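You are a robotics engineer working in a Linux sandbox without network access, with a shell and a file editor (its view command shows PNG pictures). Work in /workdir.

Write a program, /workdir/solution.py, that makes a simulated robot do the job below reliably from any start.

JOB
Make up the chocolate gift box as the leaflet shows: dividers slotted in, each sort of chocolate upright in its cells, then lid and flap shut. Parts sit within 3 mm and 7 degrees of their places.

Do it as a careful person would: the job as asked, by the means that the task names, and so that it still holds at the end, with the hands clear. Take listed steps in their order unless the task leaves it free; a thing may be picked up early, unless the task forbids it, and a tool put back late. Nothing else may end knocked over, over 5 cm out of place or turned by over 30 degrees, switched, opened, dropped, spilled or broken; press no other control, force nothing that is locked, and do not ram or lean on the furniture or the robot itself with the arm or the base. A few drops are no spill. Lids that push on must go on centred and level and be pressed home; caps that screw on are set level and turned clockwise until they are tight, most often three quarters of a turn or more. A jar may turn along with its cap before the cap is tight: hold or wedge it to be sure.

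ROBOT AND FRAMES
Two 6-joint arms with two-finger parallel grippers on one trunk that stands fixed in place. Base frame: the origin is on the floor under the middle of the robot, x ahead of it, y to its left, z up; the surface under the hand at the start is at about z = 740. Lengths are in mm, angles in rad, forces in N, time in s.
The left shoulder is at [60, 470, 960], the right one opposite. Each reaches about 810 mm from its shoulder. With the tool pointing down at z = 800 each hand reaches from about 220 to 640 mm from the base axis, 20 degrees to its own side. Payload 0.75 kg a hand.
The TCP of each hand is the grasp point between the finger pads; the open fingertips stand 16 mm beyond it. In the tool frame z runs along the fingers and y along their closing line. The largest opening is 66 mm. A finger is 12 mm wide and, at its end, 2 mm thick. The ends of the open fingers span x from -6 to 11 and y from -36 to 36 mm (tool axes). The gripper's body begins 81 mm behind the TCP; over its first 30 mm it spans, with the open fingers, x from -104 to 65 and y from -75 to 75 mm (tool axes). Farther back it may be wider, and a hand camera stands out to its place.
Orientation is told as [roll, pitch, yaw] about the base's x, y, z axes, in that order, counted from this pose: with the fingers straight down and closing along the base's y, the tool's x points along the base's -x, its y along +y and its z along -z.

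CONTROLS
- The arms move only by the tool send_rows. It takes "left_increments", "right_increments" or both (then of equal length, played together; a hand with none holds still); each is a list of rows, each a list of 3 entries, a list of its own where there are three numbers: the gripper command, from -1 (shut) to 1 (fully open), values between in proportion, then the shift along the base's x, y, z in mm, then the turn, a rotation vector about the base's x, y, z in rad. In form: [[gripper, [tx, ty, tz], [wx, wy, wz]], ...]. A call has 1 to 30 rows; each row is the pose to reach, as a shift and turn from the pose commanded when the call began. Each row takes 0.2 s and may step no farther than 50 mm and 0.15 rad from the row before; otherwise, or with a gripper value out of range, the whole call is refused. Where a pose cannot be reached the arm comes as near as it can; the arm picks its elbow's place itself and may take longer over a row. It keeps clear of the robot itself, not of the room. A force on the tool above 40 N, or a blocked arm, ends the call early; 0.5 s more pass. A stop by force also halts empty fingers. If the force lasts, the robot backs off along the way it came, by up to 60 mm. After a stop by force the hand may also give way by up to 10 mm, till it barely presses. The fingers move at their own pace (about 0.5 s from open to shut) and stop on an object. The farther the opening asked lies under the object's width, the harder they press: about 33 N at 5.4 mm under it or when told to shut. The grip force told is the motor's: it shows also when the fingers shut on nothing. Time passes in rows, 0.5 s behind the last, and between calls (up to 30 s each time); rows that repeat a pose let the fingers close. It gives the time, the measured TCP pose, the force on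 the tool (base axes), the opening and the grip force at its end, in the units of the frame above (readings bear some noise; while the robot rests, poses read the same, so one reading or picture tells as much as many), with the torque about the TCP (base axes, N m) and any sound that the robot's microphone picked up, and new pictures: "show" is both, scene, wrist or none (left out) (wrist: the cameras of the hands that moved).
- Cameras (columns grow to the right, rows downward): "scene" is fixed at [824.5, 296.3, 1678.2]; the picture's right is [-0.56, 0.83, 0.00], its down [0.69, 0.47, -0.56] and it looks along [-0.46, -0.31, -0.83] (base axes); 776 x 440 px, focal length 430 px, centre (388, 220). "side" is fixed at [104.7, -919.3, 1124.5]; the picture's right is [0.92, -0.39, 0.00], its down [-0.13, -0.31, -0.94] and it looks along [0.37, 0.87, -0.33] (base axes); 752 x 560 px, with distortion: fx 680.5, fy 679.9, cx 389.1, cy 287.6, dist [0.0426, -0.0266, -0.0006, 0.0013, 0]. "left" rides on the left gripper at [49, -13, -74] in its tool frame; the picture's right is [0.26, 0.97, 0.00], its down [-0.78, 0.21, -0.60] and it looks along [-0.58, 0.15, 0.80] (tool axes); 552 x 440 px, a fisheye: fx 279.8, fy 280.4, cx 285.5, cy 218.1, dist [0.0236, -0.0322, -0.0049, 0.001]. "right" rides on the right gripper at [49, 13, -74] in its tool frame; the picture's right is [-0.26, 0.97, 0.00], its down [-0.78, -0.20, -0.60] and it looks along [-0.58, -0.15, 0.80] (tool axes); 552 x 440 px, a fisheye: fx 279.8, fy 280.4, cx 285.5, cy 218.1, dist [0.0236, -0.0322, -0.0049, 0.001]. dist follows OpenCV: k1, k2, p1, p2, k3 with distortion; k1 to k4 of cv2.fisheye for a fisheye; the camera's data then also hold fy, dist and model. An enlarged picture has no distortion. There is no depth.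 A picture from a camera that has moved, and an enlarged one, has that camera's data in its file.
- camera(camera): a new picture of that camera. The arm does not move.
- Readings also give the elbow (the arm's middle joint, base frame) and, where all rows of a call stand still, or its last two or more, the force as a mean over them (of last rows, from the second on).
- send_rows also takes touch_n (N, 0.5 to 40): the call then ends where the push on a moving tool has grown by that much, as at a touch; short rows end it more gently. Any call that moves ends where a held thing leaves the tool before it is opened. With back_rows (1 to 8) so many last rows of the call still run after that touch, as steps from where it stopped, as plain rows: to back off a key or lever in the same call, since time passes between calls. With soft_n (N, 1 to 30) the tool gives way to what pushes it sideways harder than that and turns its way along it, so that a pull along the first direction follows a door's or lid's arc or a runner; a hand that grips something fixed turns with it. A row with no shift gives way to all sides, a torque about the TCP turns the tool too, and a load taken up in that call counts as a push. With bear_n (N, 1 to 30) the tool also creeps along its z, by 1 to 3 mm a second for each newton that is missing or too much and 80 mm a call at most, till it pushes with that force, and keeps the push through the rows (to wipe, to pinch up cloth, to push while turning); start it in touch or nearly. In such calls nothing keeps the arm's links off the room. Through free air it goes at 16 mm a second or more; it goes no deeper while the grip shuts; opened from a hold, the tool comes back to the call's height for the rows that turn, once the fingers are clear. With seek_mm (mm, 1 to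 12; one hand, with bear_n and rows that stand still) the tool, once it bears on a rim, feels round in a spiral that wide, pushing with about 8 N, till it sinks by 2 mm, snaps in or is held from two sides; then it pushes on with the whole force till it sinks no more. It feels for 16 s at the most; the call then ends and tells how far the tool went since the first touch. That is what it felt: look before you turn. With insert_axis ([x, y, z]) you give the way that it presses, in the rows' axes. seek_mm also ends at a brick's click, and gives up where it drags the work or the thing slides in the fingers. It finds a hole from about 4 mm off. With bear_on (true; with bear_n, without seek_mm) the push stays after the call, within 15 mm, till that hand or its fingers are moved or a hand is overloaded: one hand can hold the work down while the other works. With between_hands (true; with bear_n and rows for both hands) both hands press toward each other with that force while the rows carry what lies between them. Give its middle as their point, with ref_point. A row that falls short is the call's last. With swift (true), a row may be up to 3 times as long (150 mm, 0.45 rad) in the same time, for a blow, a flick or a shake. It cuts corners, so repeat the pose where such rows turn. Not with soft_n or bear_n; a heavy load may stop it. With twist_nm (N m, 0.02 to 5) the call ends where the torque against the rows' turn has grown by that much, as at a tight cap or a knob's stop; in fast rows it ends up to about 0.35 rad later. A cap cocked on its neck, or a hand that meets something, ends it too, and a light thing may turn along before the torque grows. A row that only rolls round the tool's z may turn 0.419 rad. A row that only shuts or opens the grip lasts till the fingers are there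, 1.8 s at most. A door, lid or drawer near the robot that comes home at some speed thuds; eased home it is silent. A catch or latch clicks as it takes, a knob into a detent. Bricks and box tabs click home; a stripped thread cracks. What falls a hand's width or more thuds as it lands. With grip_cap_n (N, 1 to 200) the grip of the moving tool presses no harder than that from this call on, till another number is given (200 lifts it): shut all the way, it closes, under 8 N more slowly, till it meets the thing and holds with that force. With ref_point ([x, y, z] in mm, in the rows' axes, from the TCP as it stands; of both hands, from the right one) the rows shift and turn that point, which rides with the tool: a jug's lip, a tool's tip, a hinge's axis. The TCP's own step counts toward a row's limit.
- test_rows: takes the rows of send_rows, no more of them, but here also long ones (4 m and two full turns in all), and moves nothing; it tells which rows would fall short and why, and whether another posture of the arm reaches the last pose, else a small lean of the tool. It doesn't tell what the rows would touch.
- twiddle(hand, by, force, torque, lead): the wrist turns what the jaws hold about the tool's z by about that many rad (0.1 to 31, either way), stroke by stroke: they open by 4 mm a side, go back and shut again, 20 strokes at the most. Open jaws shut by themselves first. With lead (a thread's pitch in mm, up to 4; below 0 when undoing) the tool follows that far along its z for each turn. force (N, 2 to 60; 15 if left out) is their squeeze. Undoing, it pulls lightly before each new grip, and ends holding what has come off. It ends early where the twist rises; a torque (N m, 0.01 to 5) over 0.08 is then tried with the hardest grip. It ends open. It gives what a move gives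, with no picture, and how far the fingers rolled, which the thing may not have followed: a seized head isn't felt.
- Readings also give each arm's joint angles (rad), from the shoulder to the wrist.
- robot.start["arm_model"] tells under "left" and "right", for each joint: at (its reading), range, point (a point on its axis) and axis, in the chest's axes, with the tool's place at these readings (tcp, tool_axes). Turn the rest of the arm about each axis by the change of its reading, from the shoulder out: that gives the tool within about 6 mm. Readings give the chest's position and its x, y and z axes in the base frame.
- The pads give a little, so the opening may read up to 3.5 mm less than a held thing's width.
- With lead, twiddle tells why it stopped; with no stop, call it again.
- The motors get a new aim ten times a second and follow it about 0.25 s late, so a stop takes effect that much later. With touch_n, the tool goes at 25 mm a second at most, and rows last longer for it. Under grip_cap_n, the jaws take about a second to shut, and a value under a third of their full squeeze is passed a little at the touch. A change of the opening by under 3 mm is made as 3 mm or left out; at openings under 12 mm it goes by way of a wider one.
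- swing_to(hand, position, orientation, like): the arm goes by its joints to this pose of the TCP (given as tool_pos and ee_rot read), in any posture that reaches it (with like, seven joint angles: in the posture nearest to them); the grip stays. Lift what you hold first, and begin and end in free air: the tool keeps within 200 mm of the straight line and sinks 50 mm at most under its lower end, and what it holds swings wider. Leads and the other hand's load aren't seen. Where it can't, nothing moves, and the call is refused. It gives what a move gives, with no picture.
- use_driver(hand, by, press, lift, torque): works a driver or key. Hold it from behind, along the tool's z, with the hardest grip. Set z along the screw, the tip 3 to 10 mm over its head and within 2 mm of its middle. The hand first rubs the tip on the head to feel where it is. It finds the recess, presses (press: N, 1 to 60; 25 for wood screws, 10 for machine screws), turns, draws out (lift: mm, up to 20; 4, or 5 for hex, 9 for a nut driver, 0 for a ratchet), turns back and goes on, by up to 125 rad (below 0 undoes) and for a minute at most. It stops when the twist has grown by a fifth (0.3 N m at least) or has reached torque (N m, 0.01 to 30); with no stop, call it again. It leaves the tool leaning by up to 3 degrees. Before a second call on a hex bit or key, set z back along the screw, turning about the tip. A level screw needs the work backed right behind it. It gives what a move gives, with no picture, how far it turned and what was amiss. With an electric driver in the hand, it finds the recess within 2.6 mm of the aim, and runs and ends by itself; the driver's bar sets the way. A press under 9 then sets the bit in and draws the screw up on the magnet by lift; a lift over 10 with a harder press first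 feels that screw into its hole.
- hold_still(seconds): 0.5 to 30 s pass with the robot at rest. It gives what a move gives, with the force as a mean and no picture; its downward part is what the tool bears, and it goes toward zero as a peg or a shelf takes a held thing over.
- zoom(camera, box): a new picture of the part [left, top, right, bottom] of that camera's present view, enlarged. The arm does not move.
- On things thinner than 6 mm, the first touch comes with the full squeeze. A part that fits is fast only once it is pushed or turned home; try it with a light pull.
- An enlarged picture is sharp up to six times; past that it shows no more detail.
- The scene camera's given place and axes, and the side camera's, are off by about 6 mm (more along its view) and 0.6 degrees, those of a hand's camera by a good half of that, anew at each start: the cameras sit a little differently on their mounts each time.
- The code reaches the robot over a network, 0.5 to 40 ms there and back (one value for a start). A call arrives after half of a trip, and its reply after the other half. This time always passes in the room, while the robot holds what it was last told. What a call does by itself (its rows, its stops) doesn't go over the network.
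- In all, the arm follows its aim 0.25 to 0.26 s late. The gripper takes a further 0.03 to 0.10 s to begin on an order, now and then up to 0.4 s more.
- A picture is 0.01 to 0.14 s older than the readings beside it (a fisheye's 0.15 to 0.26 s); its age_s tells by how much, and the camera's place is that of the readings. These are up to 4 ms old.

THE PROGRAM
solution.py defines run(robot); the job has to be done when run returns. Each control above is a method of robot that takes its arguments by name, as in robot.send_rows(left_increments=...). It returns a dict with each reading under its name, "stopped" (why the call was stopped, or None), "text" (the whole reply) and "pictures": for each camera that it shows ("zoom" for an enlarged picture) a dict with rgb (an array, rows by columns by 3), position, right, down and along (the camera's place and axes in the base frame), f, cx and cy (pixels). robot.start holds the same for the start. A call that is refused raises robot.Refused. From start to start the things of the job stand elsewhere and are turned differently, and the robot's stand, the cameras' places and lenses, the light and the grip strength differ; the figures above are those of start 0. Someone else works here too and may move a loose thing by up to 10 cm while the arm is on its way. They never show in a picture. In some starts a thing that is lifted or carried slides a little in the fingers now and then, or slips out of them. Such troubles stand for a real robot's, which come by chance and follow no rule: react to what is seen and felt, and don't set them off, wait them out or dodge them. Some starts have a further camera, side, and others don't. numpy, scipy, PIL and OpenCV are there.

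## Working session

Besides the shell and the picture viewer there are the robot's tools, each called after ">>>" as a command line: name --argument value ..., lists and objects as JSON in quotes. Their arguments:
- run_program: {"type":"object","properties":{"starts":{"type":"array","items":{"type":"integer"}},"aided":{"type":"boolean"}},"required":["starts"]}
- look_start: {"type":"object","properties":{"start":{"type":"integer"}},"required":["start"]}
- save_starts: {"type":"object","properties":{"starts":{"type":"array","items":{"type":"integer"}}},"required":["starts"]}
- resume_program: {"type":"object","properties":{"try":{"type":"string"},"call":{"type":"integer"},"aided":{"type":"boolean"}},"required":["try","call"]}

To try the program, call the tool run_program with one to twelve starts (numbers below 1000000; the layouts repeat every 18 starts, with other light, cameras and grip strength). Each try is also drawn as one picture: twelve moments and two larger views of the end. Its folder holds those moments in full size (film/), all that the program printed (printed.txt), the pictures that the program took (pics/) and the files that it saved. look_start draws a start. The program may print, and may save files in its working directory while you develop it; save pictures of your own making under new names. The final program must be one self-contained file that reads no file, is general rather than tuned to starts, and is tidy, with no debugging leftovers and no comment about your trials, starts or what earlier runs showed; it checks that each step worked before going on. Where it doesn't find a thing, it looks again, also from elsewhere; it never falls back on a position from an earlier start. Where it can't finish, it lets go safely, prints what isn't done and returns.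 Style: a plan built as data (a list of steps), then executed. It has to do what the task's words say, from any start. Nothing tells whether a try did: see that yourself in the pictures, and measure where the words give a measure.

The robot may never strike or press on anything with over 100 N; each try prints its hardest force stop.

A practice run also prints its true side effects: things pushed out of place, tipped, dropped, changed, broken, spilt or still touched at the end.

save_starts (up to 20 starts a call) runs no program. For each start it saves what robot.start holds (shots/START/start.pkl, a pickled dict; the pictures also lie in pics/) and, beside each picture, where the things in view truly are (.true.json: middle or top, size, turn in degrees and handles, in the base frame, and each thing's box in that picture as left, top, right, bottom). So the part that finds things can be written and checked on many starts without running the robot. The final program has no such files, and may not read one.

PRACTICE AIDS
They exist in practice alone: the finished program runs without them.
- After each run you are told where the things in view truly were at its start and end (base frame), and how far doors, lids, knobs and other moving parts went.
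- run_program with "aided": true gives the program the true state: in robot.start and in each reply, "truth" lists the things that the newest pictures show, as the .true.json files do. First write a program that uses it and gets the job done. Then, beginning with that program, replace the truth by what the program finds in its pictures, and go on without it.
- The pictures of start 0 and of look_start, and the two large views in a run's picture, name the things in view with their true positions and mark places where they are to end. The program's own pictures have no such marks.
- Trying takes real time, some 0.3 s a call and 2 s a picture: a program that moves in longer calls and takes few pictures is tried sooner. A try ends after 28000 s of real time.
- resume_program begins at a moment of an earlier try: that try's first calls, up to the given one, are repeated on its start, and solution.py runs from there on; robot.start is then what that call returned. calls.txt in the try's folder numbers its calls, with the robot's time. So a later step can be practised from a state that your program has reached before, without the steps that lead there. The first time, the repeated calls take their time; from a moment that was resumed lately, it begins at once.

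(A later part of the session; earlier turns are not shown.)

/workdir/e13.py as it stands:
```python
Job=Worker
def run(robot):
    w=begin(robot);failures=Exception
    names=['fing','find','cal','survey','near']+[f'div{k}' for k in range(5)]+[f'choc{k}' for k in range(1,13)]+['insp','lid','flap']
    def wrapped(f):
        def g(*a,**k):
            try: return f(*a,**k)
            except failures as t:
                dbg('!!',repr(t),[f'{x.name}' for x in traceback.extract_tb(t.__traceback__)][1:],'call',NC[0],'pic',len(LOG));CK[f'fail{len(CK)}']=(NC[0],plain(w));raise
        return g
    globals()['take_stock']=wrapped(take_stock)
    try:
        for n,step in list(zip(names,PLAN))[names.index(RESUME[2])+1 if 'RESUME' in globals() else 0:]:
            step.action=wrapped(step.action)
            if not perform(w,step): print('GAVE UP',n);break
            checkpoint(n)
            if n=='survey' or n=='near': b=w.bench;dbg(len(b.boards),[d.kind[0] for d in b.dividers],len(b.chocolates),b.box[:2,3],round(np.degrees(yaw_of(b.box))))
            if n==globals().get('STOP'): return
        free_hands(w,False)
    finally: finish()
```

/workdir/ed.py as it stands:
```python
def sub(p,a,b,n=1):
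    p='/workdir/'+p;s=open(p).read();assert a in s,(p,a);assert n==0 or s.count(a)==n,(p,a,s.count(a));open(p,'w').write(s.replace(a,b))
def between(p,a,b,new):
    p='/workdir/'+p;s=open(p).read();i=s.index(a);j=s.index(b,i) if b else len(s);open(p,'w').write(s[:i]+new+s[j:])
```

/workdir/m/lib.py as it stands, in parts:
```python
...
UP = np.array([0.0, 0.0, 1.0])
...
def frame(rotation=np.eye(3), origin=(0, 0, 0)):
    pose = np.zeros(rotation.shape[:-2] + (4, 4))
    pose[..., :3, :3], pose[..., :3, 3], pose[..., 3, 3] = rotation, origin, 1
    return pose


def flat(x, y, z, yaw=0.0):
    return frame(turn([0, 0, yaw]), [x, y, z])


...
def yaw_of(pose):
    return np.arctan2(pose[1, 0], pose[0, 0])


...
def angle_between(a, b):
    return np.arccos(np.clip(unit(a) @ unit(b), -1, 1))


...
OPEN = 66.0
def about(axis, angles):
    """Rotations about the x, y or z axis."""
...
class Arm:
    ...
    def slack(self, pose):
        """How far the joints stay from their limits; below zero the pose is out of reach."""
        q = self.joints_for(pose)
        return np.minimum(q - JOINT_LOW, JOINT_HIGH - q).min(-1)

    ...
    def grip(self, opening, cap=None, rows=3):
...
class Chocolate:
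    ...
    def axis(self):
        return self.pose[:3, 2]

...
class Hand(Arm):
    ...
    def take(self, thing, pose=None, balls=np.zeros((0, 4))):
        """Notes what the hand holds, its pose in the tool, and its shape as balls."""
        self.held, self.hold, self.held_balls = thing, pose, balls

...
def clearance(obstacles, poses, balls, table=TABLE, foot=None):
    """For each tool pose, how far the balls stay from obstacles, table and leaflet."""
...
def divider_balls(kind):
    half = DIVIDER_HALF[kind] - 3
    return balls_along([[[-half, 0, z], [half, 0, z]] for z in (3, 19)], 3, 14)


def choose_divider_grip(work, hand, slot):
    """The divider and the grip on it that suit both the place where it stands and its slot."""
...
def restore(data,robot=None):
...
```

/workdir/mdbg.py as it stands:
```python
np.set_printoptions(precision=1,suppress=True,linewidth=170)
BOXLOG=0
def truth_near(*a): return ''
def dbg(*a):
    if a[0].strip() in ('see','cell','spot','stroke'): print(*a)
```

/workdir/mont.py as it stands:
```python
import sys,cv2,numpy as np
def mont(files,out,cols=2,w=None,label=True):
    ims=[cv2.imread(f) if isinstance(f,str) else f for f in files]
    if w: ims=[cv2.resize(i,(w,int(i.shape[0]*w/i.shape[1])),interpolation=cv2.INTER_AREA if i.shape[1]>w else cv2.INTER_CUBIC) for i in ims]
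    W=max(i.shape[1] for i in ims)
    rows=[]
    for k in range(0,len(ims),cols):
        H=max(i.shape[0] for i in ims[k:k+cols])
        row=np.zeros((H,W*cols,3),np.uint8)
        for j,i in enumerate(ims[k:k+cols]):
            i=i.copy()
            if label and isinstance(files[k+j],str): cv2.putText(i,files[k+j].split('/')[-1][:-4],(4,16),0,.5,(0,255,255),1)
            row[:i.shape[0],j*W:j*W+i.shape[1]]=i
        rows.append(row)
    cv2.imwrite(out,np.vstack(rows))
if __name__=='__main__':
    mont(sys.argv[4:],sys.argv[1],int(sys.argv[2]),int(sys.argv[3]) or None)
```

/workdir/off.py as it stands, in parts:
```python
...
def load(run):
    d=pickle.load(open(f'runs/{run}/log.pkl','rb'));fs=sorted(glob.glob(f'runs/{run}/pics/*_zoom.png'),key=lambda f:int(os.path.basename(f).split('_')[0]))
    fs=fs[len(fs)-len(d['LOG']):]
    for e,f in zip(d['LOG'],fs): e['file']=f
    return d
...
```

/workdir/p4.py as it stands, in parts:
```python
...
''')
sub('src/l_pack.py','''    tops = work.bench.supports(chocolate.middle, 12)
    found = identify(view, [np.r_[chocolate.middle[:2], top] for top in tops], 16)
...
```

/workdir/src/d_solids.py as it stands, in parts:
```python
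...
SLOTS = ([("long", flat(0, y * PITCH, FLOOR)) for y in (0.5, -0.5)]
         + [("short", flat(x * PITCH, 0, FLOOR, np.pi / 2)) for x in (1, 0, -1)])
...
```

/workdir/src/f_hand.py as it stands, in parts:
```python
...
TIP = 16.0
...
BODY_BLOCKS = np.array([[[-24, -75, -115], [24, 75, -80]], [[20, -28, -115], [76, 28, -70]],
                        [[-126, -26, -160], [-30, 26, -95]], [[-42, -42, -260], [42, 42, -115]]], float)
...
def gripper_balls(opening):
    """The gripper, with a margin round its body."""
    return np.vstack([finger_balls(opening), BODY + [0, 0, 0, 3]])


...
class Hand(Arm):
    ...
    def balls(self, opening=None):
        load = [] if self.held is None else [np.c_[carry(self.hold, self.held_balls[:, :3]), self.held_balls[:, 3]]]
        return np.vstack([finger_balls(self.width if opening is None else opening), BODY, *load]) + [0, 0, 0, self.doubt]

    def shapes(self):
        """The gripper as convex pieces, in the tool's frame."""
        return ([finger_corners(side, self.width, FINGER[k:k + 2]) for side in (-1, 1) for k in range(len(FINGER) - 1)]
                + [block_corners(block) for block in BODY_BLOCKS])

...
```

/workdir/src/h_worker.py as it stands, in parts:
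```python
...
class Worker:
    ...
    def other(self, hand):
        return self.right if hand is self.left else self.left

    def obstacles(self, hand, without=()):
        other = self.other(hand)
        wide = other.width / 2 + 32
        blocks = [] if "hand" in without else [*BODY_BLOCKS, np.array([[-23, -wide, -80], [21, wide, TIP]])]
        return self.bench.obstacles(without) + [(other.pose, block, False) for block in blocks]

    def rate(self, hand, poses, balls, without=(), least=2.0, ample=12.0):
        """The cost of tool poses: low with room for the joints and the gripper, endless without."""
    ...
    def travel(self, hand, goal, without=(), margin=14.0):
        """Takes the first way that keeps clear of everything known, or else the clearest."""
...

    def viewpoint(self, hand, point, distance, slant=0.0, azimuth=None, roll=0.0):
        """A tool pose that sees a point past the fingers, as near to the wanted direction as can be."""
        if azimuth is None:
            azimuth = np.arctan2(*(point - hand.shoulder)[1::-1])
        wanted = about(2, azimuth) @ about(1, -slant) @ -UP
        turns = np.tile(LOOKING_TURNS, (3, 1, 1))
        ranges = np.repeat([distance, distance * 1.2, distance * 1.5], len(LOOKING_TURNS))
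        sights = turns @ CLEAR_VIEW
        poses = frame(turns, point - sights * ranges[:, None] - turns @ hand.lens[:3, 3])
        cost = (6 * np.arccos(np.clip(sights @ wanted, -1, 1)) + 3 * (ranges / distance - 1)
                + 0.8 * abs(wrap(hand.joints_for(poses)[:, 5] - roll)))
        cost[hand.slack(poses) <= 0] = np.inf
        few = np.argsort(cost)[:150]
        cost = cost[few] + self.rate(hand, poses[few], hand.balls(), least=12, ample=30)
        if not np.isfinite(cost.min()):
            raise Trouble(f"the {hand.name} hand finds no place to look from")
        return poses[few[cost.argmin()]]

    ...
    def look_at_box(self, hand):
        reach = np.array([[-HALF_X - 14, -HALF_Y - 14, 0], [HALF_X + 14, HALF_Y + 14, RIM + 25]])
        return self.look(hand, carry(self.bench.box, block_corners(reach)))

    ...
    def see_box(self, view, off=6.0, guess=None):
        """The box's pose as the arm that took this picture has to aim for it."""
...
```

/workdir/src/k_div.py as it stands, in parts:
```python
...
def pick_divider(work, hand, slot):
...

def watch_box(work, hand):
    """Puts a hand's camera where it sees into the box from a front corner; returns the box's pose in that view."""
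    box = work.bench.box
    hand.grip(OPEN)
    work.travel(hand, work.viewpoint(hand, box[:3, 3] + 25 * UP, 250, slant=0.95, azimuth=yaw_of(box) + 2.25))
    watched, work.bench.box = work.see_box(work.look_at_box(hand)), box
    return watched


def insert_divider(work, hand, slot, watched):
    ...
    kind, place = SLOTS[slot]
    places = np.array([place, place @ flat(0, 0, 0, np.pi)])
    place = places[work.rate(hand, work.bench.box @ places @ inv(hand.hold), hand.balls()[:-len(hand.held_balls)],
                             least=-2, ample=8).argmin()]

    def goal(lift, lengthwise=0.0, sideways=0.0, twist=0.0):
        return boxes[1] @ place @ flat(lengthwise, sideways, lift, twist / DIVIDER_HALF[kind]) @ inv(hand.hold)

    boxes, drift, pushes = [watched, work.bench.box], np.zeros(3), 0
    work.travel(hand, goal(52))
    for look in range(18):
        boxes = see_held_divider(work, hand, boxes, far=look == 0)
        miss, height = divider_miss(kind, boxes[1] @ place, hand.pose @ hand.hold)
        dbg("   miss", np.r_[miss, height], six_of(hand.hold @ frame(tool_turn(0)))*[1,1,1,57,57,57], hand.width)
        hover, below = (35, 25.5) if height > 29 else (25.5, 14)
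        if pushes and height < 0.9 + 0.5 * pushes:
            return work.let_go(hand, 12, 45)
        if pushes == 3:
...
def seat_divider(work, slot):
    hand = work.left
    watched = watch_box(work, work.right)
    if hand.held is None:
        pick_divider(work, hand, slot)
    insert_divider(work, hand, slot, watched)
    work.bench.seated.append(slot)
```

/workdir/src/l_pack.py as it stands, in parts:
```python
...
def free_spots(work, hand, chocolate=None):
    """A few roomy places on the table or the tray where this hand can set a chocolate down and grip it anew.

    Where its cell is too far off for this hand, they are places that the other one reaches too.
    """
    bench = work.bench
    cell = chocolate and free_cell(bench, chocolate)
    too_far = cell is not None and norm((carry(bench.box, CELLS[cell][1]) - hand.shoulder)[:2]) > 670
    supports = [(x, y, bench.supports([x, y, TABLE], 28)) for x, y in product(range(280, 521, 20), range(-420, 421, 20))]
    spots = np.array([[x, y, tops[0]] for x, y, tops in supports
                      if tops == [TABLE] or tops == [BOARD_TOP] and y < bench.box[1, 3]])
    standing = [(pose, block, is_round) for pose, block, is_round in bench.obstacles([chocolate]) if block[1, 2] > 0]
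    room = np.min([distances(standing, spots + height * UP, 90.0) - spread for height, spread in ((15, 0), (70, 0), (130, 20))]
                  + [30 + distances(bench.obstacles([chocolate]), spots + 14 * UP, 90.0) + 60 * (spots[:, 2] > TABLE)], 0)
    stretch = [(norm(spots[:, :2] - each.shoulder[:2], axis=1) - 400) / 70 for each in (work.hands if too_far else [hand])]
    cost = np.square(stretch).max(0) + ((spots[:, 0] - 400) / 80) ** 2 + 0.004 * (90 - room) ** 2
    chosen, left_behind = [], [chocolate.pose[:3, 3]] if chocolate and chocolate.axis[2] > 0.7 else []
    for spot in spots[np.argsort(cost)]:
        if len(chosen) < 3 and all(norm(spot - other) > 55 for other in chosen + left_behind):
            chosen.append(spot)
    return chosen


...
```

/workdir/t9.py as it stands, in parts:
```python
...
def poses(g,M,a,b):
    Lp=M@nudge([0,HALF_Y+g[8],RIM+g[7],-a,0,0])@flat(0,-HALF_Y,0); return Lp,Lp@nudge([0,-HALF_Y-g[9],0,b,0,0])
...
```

```bash
cd /workdir && python3 - <<'E'
from ed import *
sub('src/l_pack.py','''[chocolate.pose[:3, 3]] if chocolate and chocolate.axis[2] > 0.7 else []''','''[chocolate.pose[:3, 3]] if chocolate else []''')
sub('src/f_hand.py','''    def shapes(self):
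''','''    def blocks(self, pose):
        """The gripper as obstacles for the other hand."""
        wide = self.width / 2 + 32
        return [(pose, block, False) for block in (*BODY_BLOCKS, np.array([[-23, -wide, -80], [21, wide, TIP]]))]

    def shapes(self):
''')
sub('src/h_worker.py','''        wide = other.width / 2 + 32
        blocks = [] if "hand" in without else [*BODY_BLOCKS, np.array([[-23, -wide, -80], [21, wide, TIP]])]
        return self.bench.obstacles(without) + [(other.pose, block, False) for block in blocks]
''','''        return self.bench.obstacles(without) + ([] if "hand" in without else other.blocks(other.pose))
''')
sub('src/h_worker.py','''azimuth=None, roll=0.0):
        """A tool pose that sees a point past the fingers, as near to the wanted direction as can be."""
''','''azimuth=None, roll=0.0, reserved=()):
        """A tool pose that sees a point past the fingers, as near to the wanted direction as can be.

        It keeps clear of the poses that are reserved for the other hand.
        """
''')
sub('src/h_worker.py','''        cost = cost[few] + self.rate(hand, poses[few], hand.balls(), least=12, ample=30)
''','''        cost = cost[few] + self.rate(hand, poses[few], hand.balls(), least=12, ample=30)
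        for pose in reserved:
            cost += np.maximum(30 - clearance(self.other(hand).blocks(pose), poses[few], hand.balls()), 0) ** 2 / 80
''')
between('src/k_div.py','def watch_box','    def goal(','''def facing_place(work, hand, slot):
    """A slot's pose in the box, turned the way round that suits the hand with its divider."""
    places = SLOTS[slot][1] @ frame(about(2, [0, np.pi]))
    tools = work.bench.box @ places @ inv(hand.hold)
    cost = work.rate(hand, tools, gripper_balls(10), ["hand"], least=-2, ample=8)
    return places[(np.minimum(cost, 50) - hand.slack(tools)).argmin()]


def watch_box(work, hand, reserved):
    """Puts a hand's camera where it sees into the box from a front corner; returns the box's pose in that view."""
    box = work.bench.box
    hand.grip(OPEN)
    work.travel(hand, work.viewpoint(hand, box[:3, 3] + 25 * UP, 250, 0.95, yaw_of(box) + 2.25, reserved=reserved))
    watched, work.bench.box = work.see_box(work.look_at_box(hand)), box
    return watched


def insert_divider(work, hand, place):
    """Lowers a divider past the rim, into its slots and home. Where it is caught, it is aimed anew from above."""
''')
sub('src/k_div.py','''    boxes, drift, pushes = [watched, work.bench.box], np.zeros(3), 0
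''','''    kind, boxes, drift, pushes = hand.held.kind, [work.bench.box] * 2, np.zeros(3), 0
    boxes[0] = watch_box(work, work.other(hand), reserved=[goal(0), goal(52)])
''')
sub('src/k_div.py','''    watched = watch_box(work, work.right)
    if hand.held is None:
        pick_divider(work, hand, slot)
    insert_divider(work, hand, slot, watched)
''','''    if hand.held is None:
        pick_divider(work, hand, slot)
    insert_divider(work, hand, facing_place(work, hand, slot))
''')
E
sed -n 105,140p src/k_div.py; sed -n 1,60p src/d_solids.py; cat mock.py | head -80
```

```text
    near, far = carry(inv(place) @ pose, [[side * DIVIDER_HALF[kind], 0, 0] for side in (-1, 1)])
    return np.r_[(near + far)[:2], far[1] - near[1]] / 2, max(near[2], far[2])


def facing_place(work, hand, slot):
    """A slot's pose in the box, turned the way round that suits the hand with its divider."""
    places = SLOTS[slot][1] @ frame(about(2, [0, np.pi]))
    tools = work.bench.box @ places @ inv(hand.hold)
    cost = work.rate(hand, tools, gripper_balls(10), ["hand"], least=-2, ample=8)
    return places[(np.minimum(cost, 50) - hand.slack(tools)).argmin()]


def watch_box(work, hand, reserved):
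    """Puts a hand's camera where it sees into the box from a front corner; returns the box's pose in that view."""
    box = work.bench.box
    hand.grip(OPEN)
    work.travel(hand, work.viewpoint(hand, box[:3, 3] + 25 * UP, 250, 0.95, yaw_of(box) + 2.25, reserved=reserved))
    watched, work.bench.box = work.see_box(work.look_at_box(hand)), box
    return watched


def insert_divider(work, hand, place):
    """Lowers a divider past the rim, into its slots and home. Where it is caught, it is aimed anew from above."""
    def goal(lift, lengthwise=0.0, sideways=0.0, twist=0.0):
        return boxes[1] @ place @ flat(lengthwise, sideways, lift, twist / DIVIDER_HALF[kind]) @ inv(hand.hold)

    kind, boxes, drift, pushes = hand.held.kind, [work.bench.box] * 2, np.zeros(3), 0
    boxes[0] = watch_box(work, work.other(hand), reserved=[goal(0), goal(52)])
    work.travel(hand, goal(52))
    for look in range(18):
        boxes = see_held_divider(work, hand, boxes, far=look == 0)
        miss, height = divider_miss(kind, boxes[1] @ place, hand.pose @ hand.hold)
        dbg("   miss", np.r_[miss, height], six_of(hand.hold @ frame(tool_turn(0)))*[1,1,1,57,57,57], hand.width)
        hover, below = (35, 25.5) if height > 29 else (25.5, 14)
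        if pushes and height < 0.9 + 0.5 * pushes:
            return work.let_go(hand, 12, 45)


# ------------------------------------------------------------------ the box and its dividers

BLUE, PLAIN, GOLD = 1, 0, -1


@dataclass
class Solid:
    """Blocks (low and high corner), the tone of their faces along x, y and z, and points on edges."""
    blocks: np.ndarray
    tones: np.ndarray
    points: np.ndarray
    directions: np.ndarray

    def cast(self, pose, rays):
        """Distance along each camera ray, and the tone that it meets."""
        eye, rays = inv(pose)[:3, 3], rays @ pose[:3, :3]
        crossings = (self.blocks - eye)[None] / np.where(abs(rays) < 1e-9, 1e-9, rays)[:, None, None]
        entries = crossings.min(2)
        near, far = entries.max(2), crossings.max(2).min(2)
        near = np.where((far >= near) & (near > 0), near, np.inf)
        rows, block = np.arange(len(rays)), near.argmin(1)
        tone = self.tones[block, entries[rows, block].argmax(1)]
        return near[rows, block], np.where(np.isfinite(near[rows, block]), tone, PLAIN)


def solid(blocks, tones, outlines, spacing=4.0):
    points, directions = [], []
    for outline in outlines:
        for a, b in zip(np.array(outline, float), np.array(outline[1:], float)):
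            count = max(2, int(norm(b - a) / spacing))
            points += [a + (b - a) * (k + 1) / (count + 1) for k in range(count)]
            directions += [unit(b - a)] * count
    return Solid(np.array(blocks, float), np.array([np.broadcast_to(tone, 3) for tone in tones]),
                 np.array(points), np.array(directions))


def ring(x, y, wide, low, high):
    """The four blocks of a rectangular frame."""
    return [[[-x, -y, low], [x, wide - y, high]], [[-x, y - wide, low], [x, y, high]],
            [[-x, -y, low], [wide - x, y, high]], [[x - wide, -y, low], [x, y, high]]]


def loop(x, y, z):
    return [[x, y, z], [x, -y, z], [-x, -y, z], [-x, y, z], [x, y, z]]


# The box's frame: origin on the table, x along its length, y toward the hinge.
HALF_X, HALF_Y, RIM, WALL, LINER_TOP, FLOOR, PITCH = 87.0, 66.65, 34.6, 3.0, 25.8, 3.8, 40.8
BOX = solid(ring(HALF_X, HALF_Y, WALL, 0, RIM) + ring(HALF_X - WALL, HALF_Y - WALL, 3.2, 0, LINER_TOP)
            + [[[WALL - HALF_X, WALL - HALF_Y, 0], [HALF_X - WALL, HALF_Y - WALL, FLOOR]]],
            [BLUE] * 4 + [PLAIN] * 5,
            [loop(HALF_X, HALF_Y, RIM)[:4], loop(HALF_X, HALF_Y, 0), loop(HALF_X - WALL, HALF_Y - WALL, RIM),
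             loop(HALF_X - WALL, HALF_Y - WALL, LINER_TOP)]
            + [[[x, y, 0], [x, y, RIM]] for x, y, _ in loop(HALF_X, HALF_Y, 0)[:4]])
LID = solid(ring(HALF_X, HALF_Y, 9.0, 0, 3.4), [(PLAIN, PLAIN, BLUE)] * 4,
            [loop(x, y, z) for x, y in ((HALF_X, HALF_Y), (HALF_X - 9, HALF_Y - 9)) for z in (0, 3.4)], 8.0)
FLAP = solid([[[-86, -31, 0], [86, 0, 2.5]]], [BLUE],
             [[[-86, 0, z], [-86, -31, z], [86, -31, z], [86, 0, z]] for z in (0, 2.5)], 8.0)
"""Offline stand-in for smoke tests: python3 mock.py seed [save]  (runs solution.py)"""
import sys,os,pickle,time,numpy as np,cv2
G={};exec(compile(open('/workdir/solution.py').read(),'solution.py','exec'),G);globals().update({k:v for k,v in G.items() if not k.startswith('__')})
S0=pickle.load(open('/workdir/shots/0/start.pkl','rb'))
COL=dict(table=(140,160,172),white=(215,213,210),wood=(205,170,115),gold=(135,112,22),grey=(160,152,135),blue=(12,80,150),cup=(62,32,20),nut=(95,48,28),star=(215,205,170),foil=(150,12,28),black=(28,28,30),kernel=(170,110,45))
class Mock:
    class Refused(Exception): pass
    def __init__(s,seed,save=None,slips=0):
        s.rs=rs=np.random.RandomState(seed);s.t=0;s.save=save;s.n=0;s.slips=slips;s.worst={};s.heard=[]
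        y=float(os.environ.get("Y",rs.uniform(0,1)**2*160))
        s.tray=flat(rs.uniform(400,480),y-rs.uniform(275,320),755,rs.uniform(-.06,.06));s.rack=flat(rs.uniform(400,500),y+rs.uniform(275,320),755,rs.uniform(-.25,.25))
        s.box=flat(rs.uniform(370,510),y+10,740,rs.uniform(-3.14,3.14));s.lid=2.09;s.flap=0
        s.div=[Divider(k,s.rack@flat(x*42,0,0,np.pi/2)) for k,x in zip(['short']*3+['long']*2,range(-2,3))]
        s.choc=[]
        for k in range(12):
            sort=['foil','star','nut'][k%3]
            while 1:
                on=k<6 and rs.rand()<.95
                p=rs.uniform(-1,1,2)*([90,115] if on else [175,210])
                if not on and (abs(p)<[128,153]).all(): continue
                P=carry(s.tray,[*p,0]);b=abs(carry(inv(s.box),P)[:2])
                if (b<[106,86]).all() or P[0]<235 or any(norm(c.middle[:2]-P[:2])<48 for c in s.choc): continue
                break
            c=Chocolate(sort,nudge([0,0,0,0,0,rs.uniform(-3,3)])@nudge([0,0,0,0 if on else rs.choice([0,1.57,1.57,3.14]),0,0]));c.pose[:3,3]+=[P[0],P[1],800]-c.middle;s.rest(c);s.choc.append(c)
        s.A={}
        for h in('left','right'):
            a=Arm(type('R',(),dict(start=S0)),h);a.bias=rs.randn(6)*.018;a.mount=inv(a.read)@camera_pose(S0['pictures'][h]);a.lens=shifted(a.mount,rs.randn(3)*2.8)@nudge([0,0,0,*rs.randn(3)*.003]);a.held=None;a.w=66.;s.A[h]=a
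        s.start=dict(S0)
    def support(s,p):
        if (abs(carry(inv(s.box),p)[:2])<[84,63]).all(): return 743.8
        return 755 if any((abs(carry(inv(b),p)[:2])<[110,135]).all() for b in(s.tray,s.rack)) else 740
    def rest(s,c):
        a=c.pose[:3,2];m=c.middle;to=UP if a[2]>.7 else -UP if a[2]<-.7 else unit(a*[1,1,0])
        c.pose=frame(turn_onto(a,to)@c.pose[:3,:3]);z=s.support(m)+(HEIGHT[c.sort]/2 if abs(to[2])>.5 else 13.5)
        c.pose[:3,3]+=[m[0],m[1],z]-c.middle;return m[2]-z
    def reply(s,**k):
        r=dict(time=round(s.t,1),stopped=None,text='\n'.join('heard: '+h for h in s.heard),pictures={},**k);s.heard=[]
        for h,a in s.A.items():
            p=forward(a.shoulder,a.joints);r[h+'_tool_pos']=(p[:3,3]+s.rs.randn(3)*.1).round(1).tolist();r[h+'_ee_rot']=Rotation.from_matrix(p[:3,:3]@tool_turn(0)).as_euler('xyz').round(3).tolist();r[h+'_gripper_force']=5*(a.held is not None);r[h+'_width']=round(a.w,1);r[h+'_joint angles']=[0]*7;r[h+'_gripper_force']=5.*(a.held is not None);r[h+'_wrist_force']=[0,0,0]
        return r
    def getp(s,o): return s.box if o=='box' else o.pose
    def setp(s,o,p):
        if o=='box':
            D=p@inv(s.box)
            for q in s.div+s.choc:
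                if (abs(carry(inv(s.box),q.pose[:3,3])-[0,0,15])<[84,63,20]).all(): q.pose=D@q.pose
            s.box=p
        else: o.pose=p
    def drop(s,a,why=''):
        o=a.held;a.held=None
        if o=='box': h=s.box[2,3]-740;s.setp(o,levelled(s.box))
        elif o in s.choc: h=s.rest(o)
        else:
            h=o.pose[2,3]-s.support(o.pose[:3,3]);rel=inv(s.box)@o.pose
            for k,p in SLOTS:
                e=carry(inv(p)@rel,[[x*DIVIDER_HALF[k],0,0] for x in(-1,1)])
                if k==o.kind and abs(e[:,1]).max()<2 and abs(e[:,0].sum())<4 and e[:,2].max()<15: o.pose=s.box@p;break
            else:
                if h<8 and o.pose[2,2]>.9 and s.support(o.pose[:3,3])==755: o.pose=levelled(o.pose,755)
                else:
                    z=s.support(o.pose[:3,3]);o.pose=levelled(o.pose,{743.8:775.5,755:761.5}.get(z,741.5))@nudge([0,11,0,np.pi/2,0,0]);why+=' divider fell flat'
        if why or abs(h)>8.5: print('  [mock] released',getattr(o,'sort',getattr(o,'kind',o)),'from',round(h,1),why)
    def fingers(s,a,want):
        T=a.pose
        if a.held is not None:
            if want>a.w+1: s.drop(a);a.w=want
            return
        if want<a.w:
            for o in s.choc+s.div+['box']:
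                rel=inv(T)@s.getp(o)
                if o=='box': P=np.array([[x,y,z] for x,y in solid([],[],[loop(84,63.5,0)],3).points[:,:2] for z in(22,28,33)])
                elif o in s.choc: P=np.array([[13.1*np.cos(t),13.1*np.sin(t),z] for t in np.arange(0,6.28,.1) for z in np.linspace(0,HEIGHT[o.sort],9)])
                else: P=np.array([[x,y,z] for x in np.arange(-DIVIDER_HALF[o.kind],DIVIDER_HALF[o.kind],2) for y in(-1.5,1.5) for z in np.linspace(0,22,9)])
                Q=carry(rel,P);Q=Q[(abs(Q[:,0])<5)&(Q[:,2]<16)&(Q[:,2]>-10)&(abs(Q[:,1])<a.w/2+1)]
                if len(Q)>2:
                    w=np.ptp(Q[:,1])+(5 if o=='box' else 0)
                    if w>want:
                        a.w=w;a.held=o
                        for b in s.A.values():
                            if b is not a and b.held is o: b.held=None;b.w=b.w
```

```bash
cd /workdir && cat > t74.py <<'E'
exec(open('off.py').read())
for run in sorted(glob.glob('runs/03[237]_start*')):
    d=pickle.load(open(run+'/log.pkl','rb'))
    if 'near' not in d['CK']: continue
    w=restore(d['CK']['near'][1]);box=w.bench.box;out=[]
    for slot in range(5):
        try:
            div,grip=choose_divider_grip(w,w.left,slot)
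        except Trouble as t: out.append('none');continue
        h=w.left;h.width=2;h.take(div,inv(grip),divider_balls(div.kind));pl=facing_place(w,h,slot);res=[box@pl@flat(0,0,z)@grip for z in (0,52)]
        w.right.width=66;ps=[w.viewpoint(w.right,box[:3,3]+25*UP,250,.95,yaw_of(box)+2.25,reserved=r) for r in ((),res)]
        gaps=[min(clearance(h.blocks(r),p[None],w.right.balls())[0] for r in res) for p in ps]
        out.append(f"{gaps[0]:.0f}>{gaps[1]:.0f}/{np.degrees(angle_between(ps[0][:3,2],ps[1][:3,2])):.0f}/s{min(h.slack(r) for r in res):.2f}")
        w.bench.seated.append(slot);w.bench.dividers.remove(div);h.take(None)
    print(run[5:],box[:2,3],round(np.degrees(yaw_of(box))),*out)
E
python3 t74.py
```

```text
032_start0 [332.6  21.1] -30 28>28/0/s0.36 28>28/0/s0.30 21>28/13/s0.20 28>28/0/s0.33 28>28/0/s0.44
032_start12 [332.6  19.1] -40 28>28/0/s0.37 28>28/0/s0.32 27>27/0/s0.20 28>28/0/s0.35 28>28/0/s0.46
032_start17 [330.9  44.2] -30 28>28/0/s0.44 28>28/0/s0.39 25>25/0/s0.29 28>28/0/s0.42 none
032_start5 [331.3  43.5] -30 28>28/0/s0.43 28>28/0/s0.37 25>28/13/s0.28 28>28/0/s0.40 28>28/0/s0.50
033_start37 [336.3  26.6] -26 28>28/0/s0.40 none none 28>28/0/s0.37 28>28/0/s0.47
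033_start40 [332.1  46.6] -39 28>28/0/s0.43 28>28/0/s0.39 20>28/0/s0.28 28>28/0/s0.41 28>28/0/s0.52
033_start43 [333.5  19.8] -30 28>28/0/s0.37 28>28/0/s0.30 22>28/13/s0.20 28>28/0/s0.34 28>28/0/s0.45
033_start44 [331.9  75.9] -30 28>28/0/s0.50 28>28/0/s0.46 21>28/0/s0.37 28>28/0/s0.48 28>28/0/s0.58
033_start46 [332.   20.2] -30 28>28/0/s0.36 28>28/0/s0.30 25>25/0/s0.20 28>28/0/s0.33 28>28/0/s0.44
033_start47 [332.4  56. ] -40 28>28/0/s0.45 28>28/0/s0.42 28>28/0/s0.31 28>28/0/s0.44 28>28/0/s0.54
037_start38 [333.6 175.7] -30 28>28/0/s0.50 28>28/0/s0.52 28>28/0/s0.58 28>28/0/s0.51 28>28/0/s0.43
037_start39 [342.9  39. ] -30 28>28/0/s0.39 28>28/0/s0.34 24>28/13/s0.24 28>28/0/s0.37 28>28/0/s0.47
037_start42 [328.6   1.4] -20 28>28/0/s0.33 28>28/0/s0.24 26>26/0/s0.15 28>28/0/s0.29 28>28/0/s0.39
037_start45 [332.5 126.3] -20 28>28/0/s0.52 28>28/0/s0.56 28>28/0/s0.50 28>28/0/s0.54 28>28/0/s0.46
037_start51 [330.9  56.1] -30 28>28/0/s0.46 28>28/0/s0.40 26>26/0/s0.32 28>28/0/s0.43 28>28/0/s0.53
037_start52 [336.5 118.6] -50 28>28/0/s0.56 3>28/0/s0.56 -26>28/20/s0.46 2>28/0/s0.56 28>28/0/s0.52
```

```bash
cd /workdir && python3 - <<'E'
from ed import *
sub('src/h_worker.py','np.maximum(30 - clearance(self.other(hand).blocks(pose), poses[few], hand.balls()), 0) ** 2 / 80','np.maximum(22 - clearance(self.other(hand).blocks(pose), poses[few], hand.balls()), 0) ** 2 / 30')
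E
python3 t74.py | tail -4; ./mk.sh mdbg.py; (V=1 timeout 500 python3 mock.py 3 | grep -v '   see\|   cell\|   spot\|   stroke\|   miss\|   share\|   hold\|   placed' | tail -12) ; echo "" > r.py; ./mk.sh dev.py e13.py r.py
```

```text
037_start42 [328.6   1.4] -20 28>28/0/s0.33 28>28/0/s0.24 26>26/0/s0.15 28>28/0/s0.29 28>28/0/s0.39
037_start45 [332.5 126.3] -20 28>28/0/s0.52 28>28/0/s0.56 28>28/0/s0.50 28>28/0/s0.54 28>28/0/s0.46
037_start51 [330.9  56.1] -30 28>28/0/s0.46 28>28/0/s0.40 26>26/0/s0.32 28>28/0/s0.43 28>28/0/s0.53
037_start52 [336.5 118.6] -50 28>28/0/s0.56 3>28/0/s0.56 -26>22/20/s0.46 2>28/0/s0.56 28>28/0/s0.52
--- seed 3 box [399.  59.] -161
The box is made up and shut.
[mock] t 1043 calls 541 box [329.  80.] -21 seated 5 chocs 12 1.2 lid 0.0 1.57 hits {'move<shut_flap<perform<run': -1.9}
real 124
```

>>> run_program --starts '[49,50,70,63,58,62]' --aided true

```text
start 49: the program ran to its end; ended at 1228 s after 622 calls; force stops 0; side effects: none; picture: runs/038_start49/film.png
truly, at the start (base frame, mm): chocolate gift box middle [368.0, 20.0, 757.0], turned -40.0 degrees; long divider middle [494.0, 324.0, 766.0], turned -84.0 degrees; long divider middle [452.0, 320.0, 766.0], turned -84.0 degrees; short divider middle [410.0, 315.0, 766.0], turned -84.0 degrees; short divider middle [368.0, 311.0, 766.0], turned -84.0 degrees; short divider middle [327.0, 307.0, 766.0], turned -84.0 degrees; foiled chocolate middle [400.0, -239.0, 768.0], turned -90.0 degrees; star chocolate middle [272.0, -287.0, 752.0], turned -108.0 degrees; nut chocolate middle [350.0, -396.0, 767.0], turned -146.0 degrees; star chocolate middle [299.0, -198.0, 767.0], turned -169.0 degrees; nut chocolate middle [464.0, -177.0, 767.0], turned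 -90.0 degrees; foiled chocolate middle [538.0, -362.0, 753.0], turned -89.0 degrees; foiled chocolate middle [453.0, -377.0, 768.0], turned -163.0 degrees; nut chocolate middle [382.0, -295.0, 767.0], turned -98.0 degrees; star chocolate middle [262.0, -364.0, 753.0], turned -99.0 degrees; nut chocolate middle [539.0, -231.0, 753.0], turned -90.0 degrees
truly, at the end (base frame, mm): chocolate gift box middle [358.0, 18.0, 757.0], turned -27.0 degrees; long divider middle [348.0, 0.0, 755.0], turned -27.0 degrees; long divider middle [367.0, 36.0, 755.0], turned -27.0 degrees; short divider middle [322.0, 37.0, 755.0], turned -117.0 degrees; short divider middle [358.0, 18.0, 755.0], turned 63.0 degrees; short divider middle [394.0, 0.0, 755.0], turned 63.0 degrees; foiled chocolate middle [340.0, 28.0, 757.0], turned -88.0 degrees; star chocolate middle [284.0, 11.0, 756.0], turned 89.0 degrees; nut chocolate middle [412.0, -9.0, 756.0], turned 125.0 degrees; star chocolate middle [357.0, 65.0, 756.0], turned -168.0 degrees; nut chocolate middle [395.0, 45.0, 756.0], turned -179.0 degrees; foiled chocolate middle [393.0, -47.0, 757.0], turned 74.0 degrees; foiled chocolate middle [375.0, 9.0, 757.0], turned -72.0 degrees; nut chocolate middle [303.0, 47.0, 756.0], turned -7.0 degrees; star chocolate middle [357.0, -27.0, 756.0], turned 35.0 degrees; nut chocolate middle [321.0, -10.0, 756.0], turned -102.0 degrees

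start 50: the program ran to its end; ended at 1137 s after 598 calls; force stops 0; side effects: none; picture: runs/038_start50/film.png
truly, at the start (base frame, mm): chocolate gift box middle [423.0, 37.0, 757.0], turned -113.0 degrees; long divider middle [540.0, 304.0, 766.0], turned -94.0 degrees; long divider middle [499.0, 307.0, 766.0], turned -94.0 degrees; short divider middle [457.0, 309.0, 766.0], turned -94.0 degrees; short divider middle [415.0, 312.0, 766.0], turned -94.0 degrees; short divider middle [373.0, 315.0, 766.0], turned -94.0 degrees; foiled chocolate middle [412.0, -253.0, 768.0], turned -12.0 degrees; star chocolate middle [400.0, -345.0, 767.0], turned 149.0 degrees; nut chocolate middle [293.0, -301.0, 752.0], turned 165.0 degrees; star chocolate middle [391.0, -149.0, 767.0], turned -146.0 degrees; nut chocolate middle [518.0, -165.0, 767.0], turned -38.0 degrees; foiled chocolate middle [443.0, -398.0, 768.0], turned 88.0 degrees; foiled chocolate middle [590.0, -358.0, 753.0], turned 75.0 degrees; nut chocolate middle [460.0, -297.0, 767.0], turned -107.0 degrees; star chocolate middle [292.0, -402.0, 753.0], turned 96.0 degrees; nut chocolate middle [341.0, -115.0, 753.0], turned 4.0 degrees
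truly, at the end (base frame, mm): chocolate gift box middle [345.0, 29.0, 757.0], turned -28.0 degrees; long divider middle [335.0, 11.0, 755.0], turned -28.0 degrees; long divider middle [354.0, 47.0, 755.0], turned -28.0 degrees; short divider middle [310.0, 48.0, 755.0], turned -118.0 degrees; short divider middle [345.0, 29.0, 755.0], turned -118.0 degrees; short divider middle [381.0, 9.0, 755.0], turned 62.0 degrees; foiled chocolate middle [326.0, 39.0, 757.0], turned 79.0 degrees; star chocolate middle [272.0, 23.0, 756.0], turned 149.0 degrees; nut chocolate middle [292.0, 59.0, 756.0], turned 76.0 degrees; star chocolate middle [346.0, 74.0, 756.0], turned 6.0 degrees; nut chocolate middle [382.0, 55.0, 756.0], turned -127.0 degrees; foiled chocolate middle [362.0, 20.0, 757.0], turned 89.0 degrees; foiled chocolate middle [379.0, -36.0, 757.0], turned -12.0 degrees; nut chocolate middle [399.0, 0.0, 756.0], turned -16.0 degrees; star chocolate middle [343.0, -18.0, 756.0], turned 86.0 degrees; nut chocolate middle [308.0, 2.0, 756.0], turned 56.0 degrees

start 70: the program ran to its end; ended at 1675 s after 771 calls; force stops 0; side effects: none; picture: runs/038_start70/film.png
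truly, at the start (base frame, mm): chocolate gift box middle [394.0, 142.0, 757.0], turned 110.0 degrees; long divider middle [537.0, 427.0, 766.0], turned -81.0 degrees; long divider middle [495.0, 421.0, 766.0], turned -81.0 degrees; short divider middle [454.0, 414.0, 766.0], turned -81.0 degrees; short divider middle [412.0, 408.0, 766.0], turned -81.0 degrees; short divider middle [371.0, 401.0, 766.0], turned -81.0 degrees; foiled chocolate middle [470.0, -132.0, 768.0], turned -94.0 degrees; star chocolate middle [604.0, -186.0, 753.0], turned -85.0 degrees; nut chocolate middle [526.0, -260.0, 767.0], turned 20.0 degrees; star chocolate middle [344.0, -69.0, 767.0], turned -137.0 degrees; nut chocolate middle [390.0, 10.0, 753.0], turned 2.0 degrees; foiled chocolate middle [464.0, -214.0, 768.0], turned -143.0 degrees; foiled chocolate middle [576.0, -261.0, 753.0], turned -5.0 degrees; nut chocolate middle [383.0, -302.0, 767.0], turned -73.0 degrees; star chocolate middle [311.0, -344.0, 753.0], turned -34.0 degrees; nut chocolate middle [563.0, -20.0, 753.0], turned 3.0 degrees
truly, at the end (base frame, mm): chocolate gift box middle [337.0, 111.0, 757.0], turned -48.0 degrees; long divider middle [322.0, 97.0, 755.0], turned -48.0 degrees; long divider middle [352.0, 125.0, 755.0], turned -48.0 degrees; short divider middle [310.0, 141.0, 755.0], turned -138.0 degrees; short divider middle [337.0, 111.0, 755.0], turned -138.0 degrees; short divider middle [364.0, 81.0, 755.0], turned 42.0 degrees; foiled chocolate middle [326.0, 184.0, 757.0], turned 97.0 degrees; star chocolate middle [267.0, 131.0, 756.0], turned 36.0 degrees; nut chocolate middle [382.0, 123.0, 756.0], turned 2.0 degrees; star chocolate middle [354.0, 154.0, 756.0], turned -65.0 degrees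; nut chocolate middle [293.0, 99.0, 756.0], turned 49.0 degrees; foiled chocolate middle [325.0, 126.0, 757.0], turned -55.0 degrees; foiled chocolate middle [351.0, 96.0, 757.0], turned 82.0 degrees; nut chocolate middle [297.0, 158.0, 756.0], turned -60.0 degrees; star chocolate middle [267.0, 132.0, 781.0], turned -45.0 degrees; nut chocolate middle [378.0, 66.0, 756.0], turned 91.0 degrees
pack chocolate 11: the star chocolate doesn't stand in its cell
pack chocolate 11: the star chocolate doesn't stand in its cell
pack chocolate 11: no loose chocolate is in sight
pack chocolate 11: no loose chocolate is in sight
pack chocolate 11: no loose chocolate is in sight
pack chocolate 11: no loose chocolate is in sight
GAVE UP choc11

start 63: the program ran to its end; ended at 1466 s after 739 calls; force stops 0; side effects: none; picture: runs/038_start63/film.png
truly, at the start (base frame, mm): chocolate gift box middle [515.0, 105.0, 757.0], turned 83.0 degrees; long divider middle [582.0, 415.0, 766.0], turned -96.0 degrees; long divider middle [541.0, 419.0, 766.0], turned -96.0 degrees; short divider middle [499.0, 424.0, 766.0], turned -96.0 degrees; short divider middle [457.0, 429.0, 766.0], turned -96.0 degrees; short divider middle [415.0, 433.0, 766.0], turned -96.0 degrees; foiled chocolate middle [500.0, -154.0, 768.0], turned -139.0 degrees; star chocolate middle [670.0, -248.0, 752.0], turned -110.0 degrees; nut chocolate middle [403.0, -230.0, 767.0], turned 145.0 degrees; star chocolate middle [433.0, -154.0, 767.0], turned -87.0 degrees; nut chocolate middle [484.0, -53.0, 767.0], turned -37.0 degrees; foiled chocolate middle [571.0, -265.0, 768.0], turned -106.0 degrees; foiled chocolate middle [558.0, -163.0, 768.0], turned -166.0 degrees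; nut chocolate middle [633.0, -173.0, 752.0], turned -94.0 degrees; star chocolate middle [352.0, -258.0, 752.0], turned 110.0 degrees; nut chocolate middle [387.0, -12.0, 754.0], turned 180.0 degrees
truly, at the end (base frame, mm): chocolate gift box middle [346.0, 114.0, 757.0], turned -19.0 degrees; long divider middle [339.0, 95.0, 755.0], turned 161.0 degrees; long divider middle [353.0, 133.0, 755.0], turned 161.0 degrees; short divider middle [308.0, 127.0, 755.0], turned 71.0 degrees; short divider middle [346.0, 114.0, 755.0], turned 71.0 degrees; short divider middle [384.0, 101.0, 755.0], turned 71.0 degrees; foiled chocolate middle [301.0, 173.0, 757.0], turned -127.0 degrees; star chocolate middle [353.0, 71.0, 756.0], turned 81.0 degrees; nut chocolate middle [288.0, 135.0, 756.0], turned 172.0 degrees; star chocolate middle [341.0, 159.0, 756.0], turned -15.0 degrees; nut chocolate middle [379.0, 146.0, 756.0], turned 49.0 degrees; foiled chocolate middle [365.0, 108.0, 757.0], turned -49.0 degrees; foiled chocolate middle [327.0, 121.0, 757.0], turned 175.0 degrees; nut chocolate middle [313.0, 82.0, 756.0], turned -68.0 degrees; star chocolate middle [418.0, 132.0, 756.0], turned 168.0 degrees; nut chocolate middle [403.0, 94.0, 756.0], turned 158.0 degrees

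start 58: the program ran to its end; ended at 1136 s after 573 calls; force stops 0; side effects: none; picture: runs/038_start58/film.png
truly, at the start (base frame, mm): chocolate gift box middle [446.0, 55.0, 757.0], turned -23.0 degrees; long divider middle [578.0, 360.0, 766.0], turned -106.0 degrees; long divider middle [538.0, 371.0, 766.0], turned -106.0 degrees; short divider middle [497.0, 382.0, 766.0], turned -106.0 degrees; short divider middle [457.0, 393.0, 766.0], turned -106.0 degrees; short divider middle [416.0, 405.0, 766.0], turned -106.0 degrees; foiled chocolate middle [403.0, -204.0, 768.0], turned -19.0 degrees; star chocolate middle [362.0, -267.0, 752.0], turned 88.0 degrees; nut chocolate middle [349.0, -356.0, 752.0], turned -25.0 degrees; star chocolate middle [477.0, -86.0, 767.0], turned -133.0 degrees; nut chocolate middle [618.0, -92.0, 767.0], turned -173.0 degrees; foiled chocolate middle [614.0, -243.0, 768.0], turned -171.0 degrees; foiled chocolate middle [474.0, -302.0, 768.0], turned -90.0 degrees; nut chocolate middle [543.0, -291.0, 767.0], turned -3.0 degrees; star chocolate middle [423.0, -310.0, 767.0], turned 119.0 degrees; nut chocolate middle [532.0, -109.0, 767.0], turned 79.0 degrees
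truly, at the end (base frame, mm): chocolate gift box middle [343.0, 32.0, 757.0], turned -29.0 degrees; long divider middle [333.0, 14.0, 755.0], turned 151.0 degrees; long divider middle [353.0, 50.0, 755.0], turned 151.0 degrees; short divider middle [308.0, 51.0, 755.0], turned 61.0 degrees; short divider middle [343.0, 32.0, 755.0], turned 61.0 degrees; short divider middle [378.0, 12.0, 755.0], turned 61.0 degrees; foiled chocolate middle [309.0, 98.0, 757.0], turned 87.0 degrees; star chocolate middle [418.0, 38.0, 756.0], turned -3.0 degrees; nut chocolate middle [306.0, 7.0, 756.0], turned 66.0 degrees; star chocolate middle [345.0, 78.0, 756.0], turned -12.0 degrees; nut chocolate middle [290.0, 62.0, 756.0], turned -98.0 degrees; foiled chocolate middle [361.0, 21.0, 757.0], turned 160.0 degrees; foiled chocolate middle [325.0, 42.0, 757.0], turned -89.0 degrees; nut chocolate middle [396.0, 2.0, 756.0], turned -93.0 degrees; star chocolate middle [341.0, -13.0, 756.0], turned 134.0 degrees; nut chocolate middle [381.0, 57.0, 756.0], turned 19.0 degrees

start 62: the program ran to its end; ended at 1255 s after 643 calls; force stops 0; side effects: none; picture: runs/038_start62/film.png
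truly, at the start (base frame, mm): chocolate gift box middle [402.0, 124.0, 757.0], turned 48.0 degrees; long divider middle [529.0, 446.0, 766.0], turned -84.0 degrees; long divider middle [487.0, 442.0, 766.0], turned -84.0 degrees; short divider middle [445.0, 437.0, 766.0], turned -84.0 degrees; short divider middle [403.0, 433.0, 766.0], turned -84.0 degrees; short divider middle [361.0, 429.0, 766.0], turned -84.0 degrees; foiled chocolate middle [508.0, -94.0, 768.0], turned -161.0 degrees; star chocolate middle [531.0, -261.0, 767.0], turned -179.0 degrees; nut chocolate middle [576.0, -263.0, 752.0], turned 145.0 degrees; star chocolate middle [475.0, -347.0, 753.0], turned 175.0 degrees; nut chocolate middle [558.0, -77.0, 767.0], turned 38.0 degrees; foiled chocolate middle [320.0, -257.0, 753.0], turned -32.0 degrees; foiled chocolate middle [587.0, -210.0, 753.0], turned 63.0 degrees; nut chocolate middle [548.0, -148.0, 767.0], turned -82.0 degrees; star chocolate middle [468.0, -234.0, 767.0], turned 12.0 degrees; nut chocolate middle [403.0, -7.0, 753.0], turned 7.0 degrees
truly, at the end (base frame, mm): chocolate gift box middle [324.0, 59.0, 757.0], turned -61.0 degrees; long divider middle [306.0, 49.0, 755.0], turned -61.0 degrees; long divider middle [342.0, 69.0, 755.0], turned -61.0 degrees; short divider middle [304.0, 94.0, 755.0], turned -151.0 degrees; short divider middle [324.0, 59.0, 755.0], turned -151.0 degrees; short divider middle [344.0, 23.0, 755.0], turned -151.0 degrees; foiled chocolate middle [315.0, 78.0, 757.0], turned -150.0 degrees; star chocolate middle [260.0, 94.0, 756.0], turned 165.0 degrees; nut chocolate middle [279.0, 58.0, 756.0], turned 179.0 degrees; star chocolate middle [299.0, 21.0, 756.0], turned -152.0 degrees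; nut chocolate middle [370.0, 62.0, 756.0], turned 38.0 degrees; foiled chocolate middle [334.0, 41.0, 757.0], turned 43.0 degrees; foiled chocolate middle [319.0, -14.0, 757.0], turned 108.0 degrees; nut chocolate middle [295.0, 112.0, 756.0], turned -82.0 degrees; star chocolate middle [390.0, 26.0, 756.0], turned -49.0 degrees; nut chocolate middle [355.0, 6.0, 756.0], turned 22.0 degrees
shut the lid: the box isn't where it was
```

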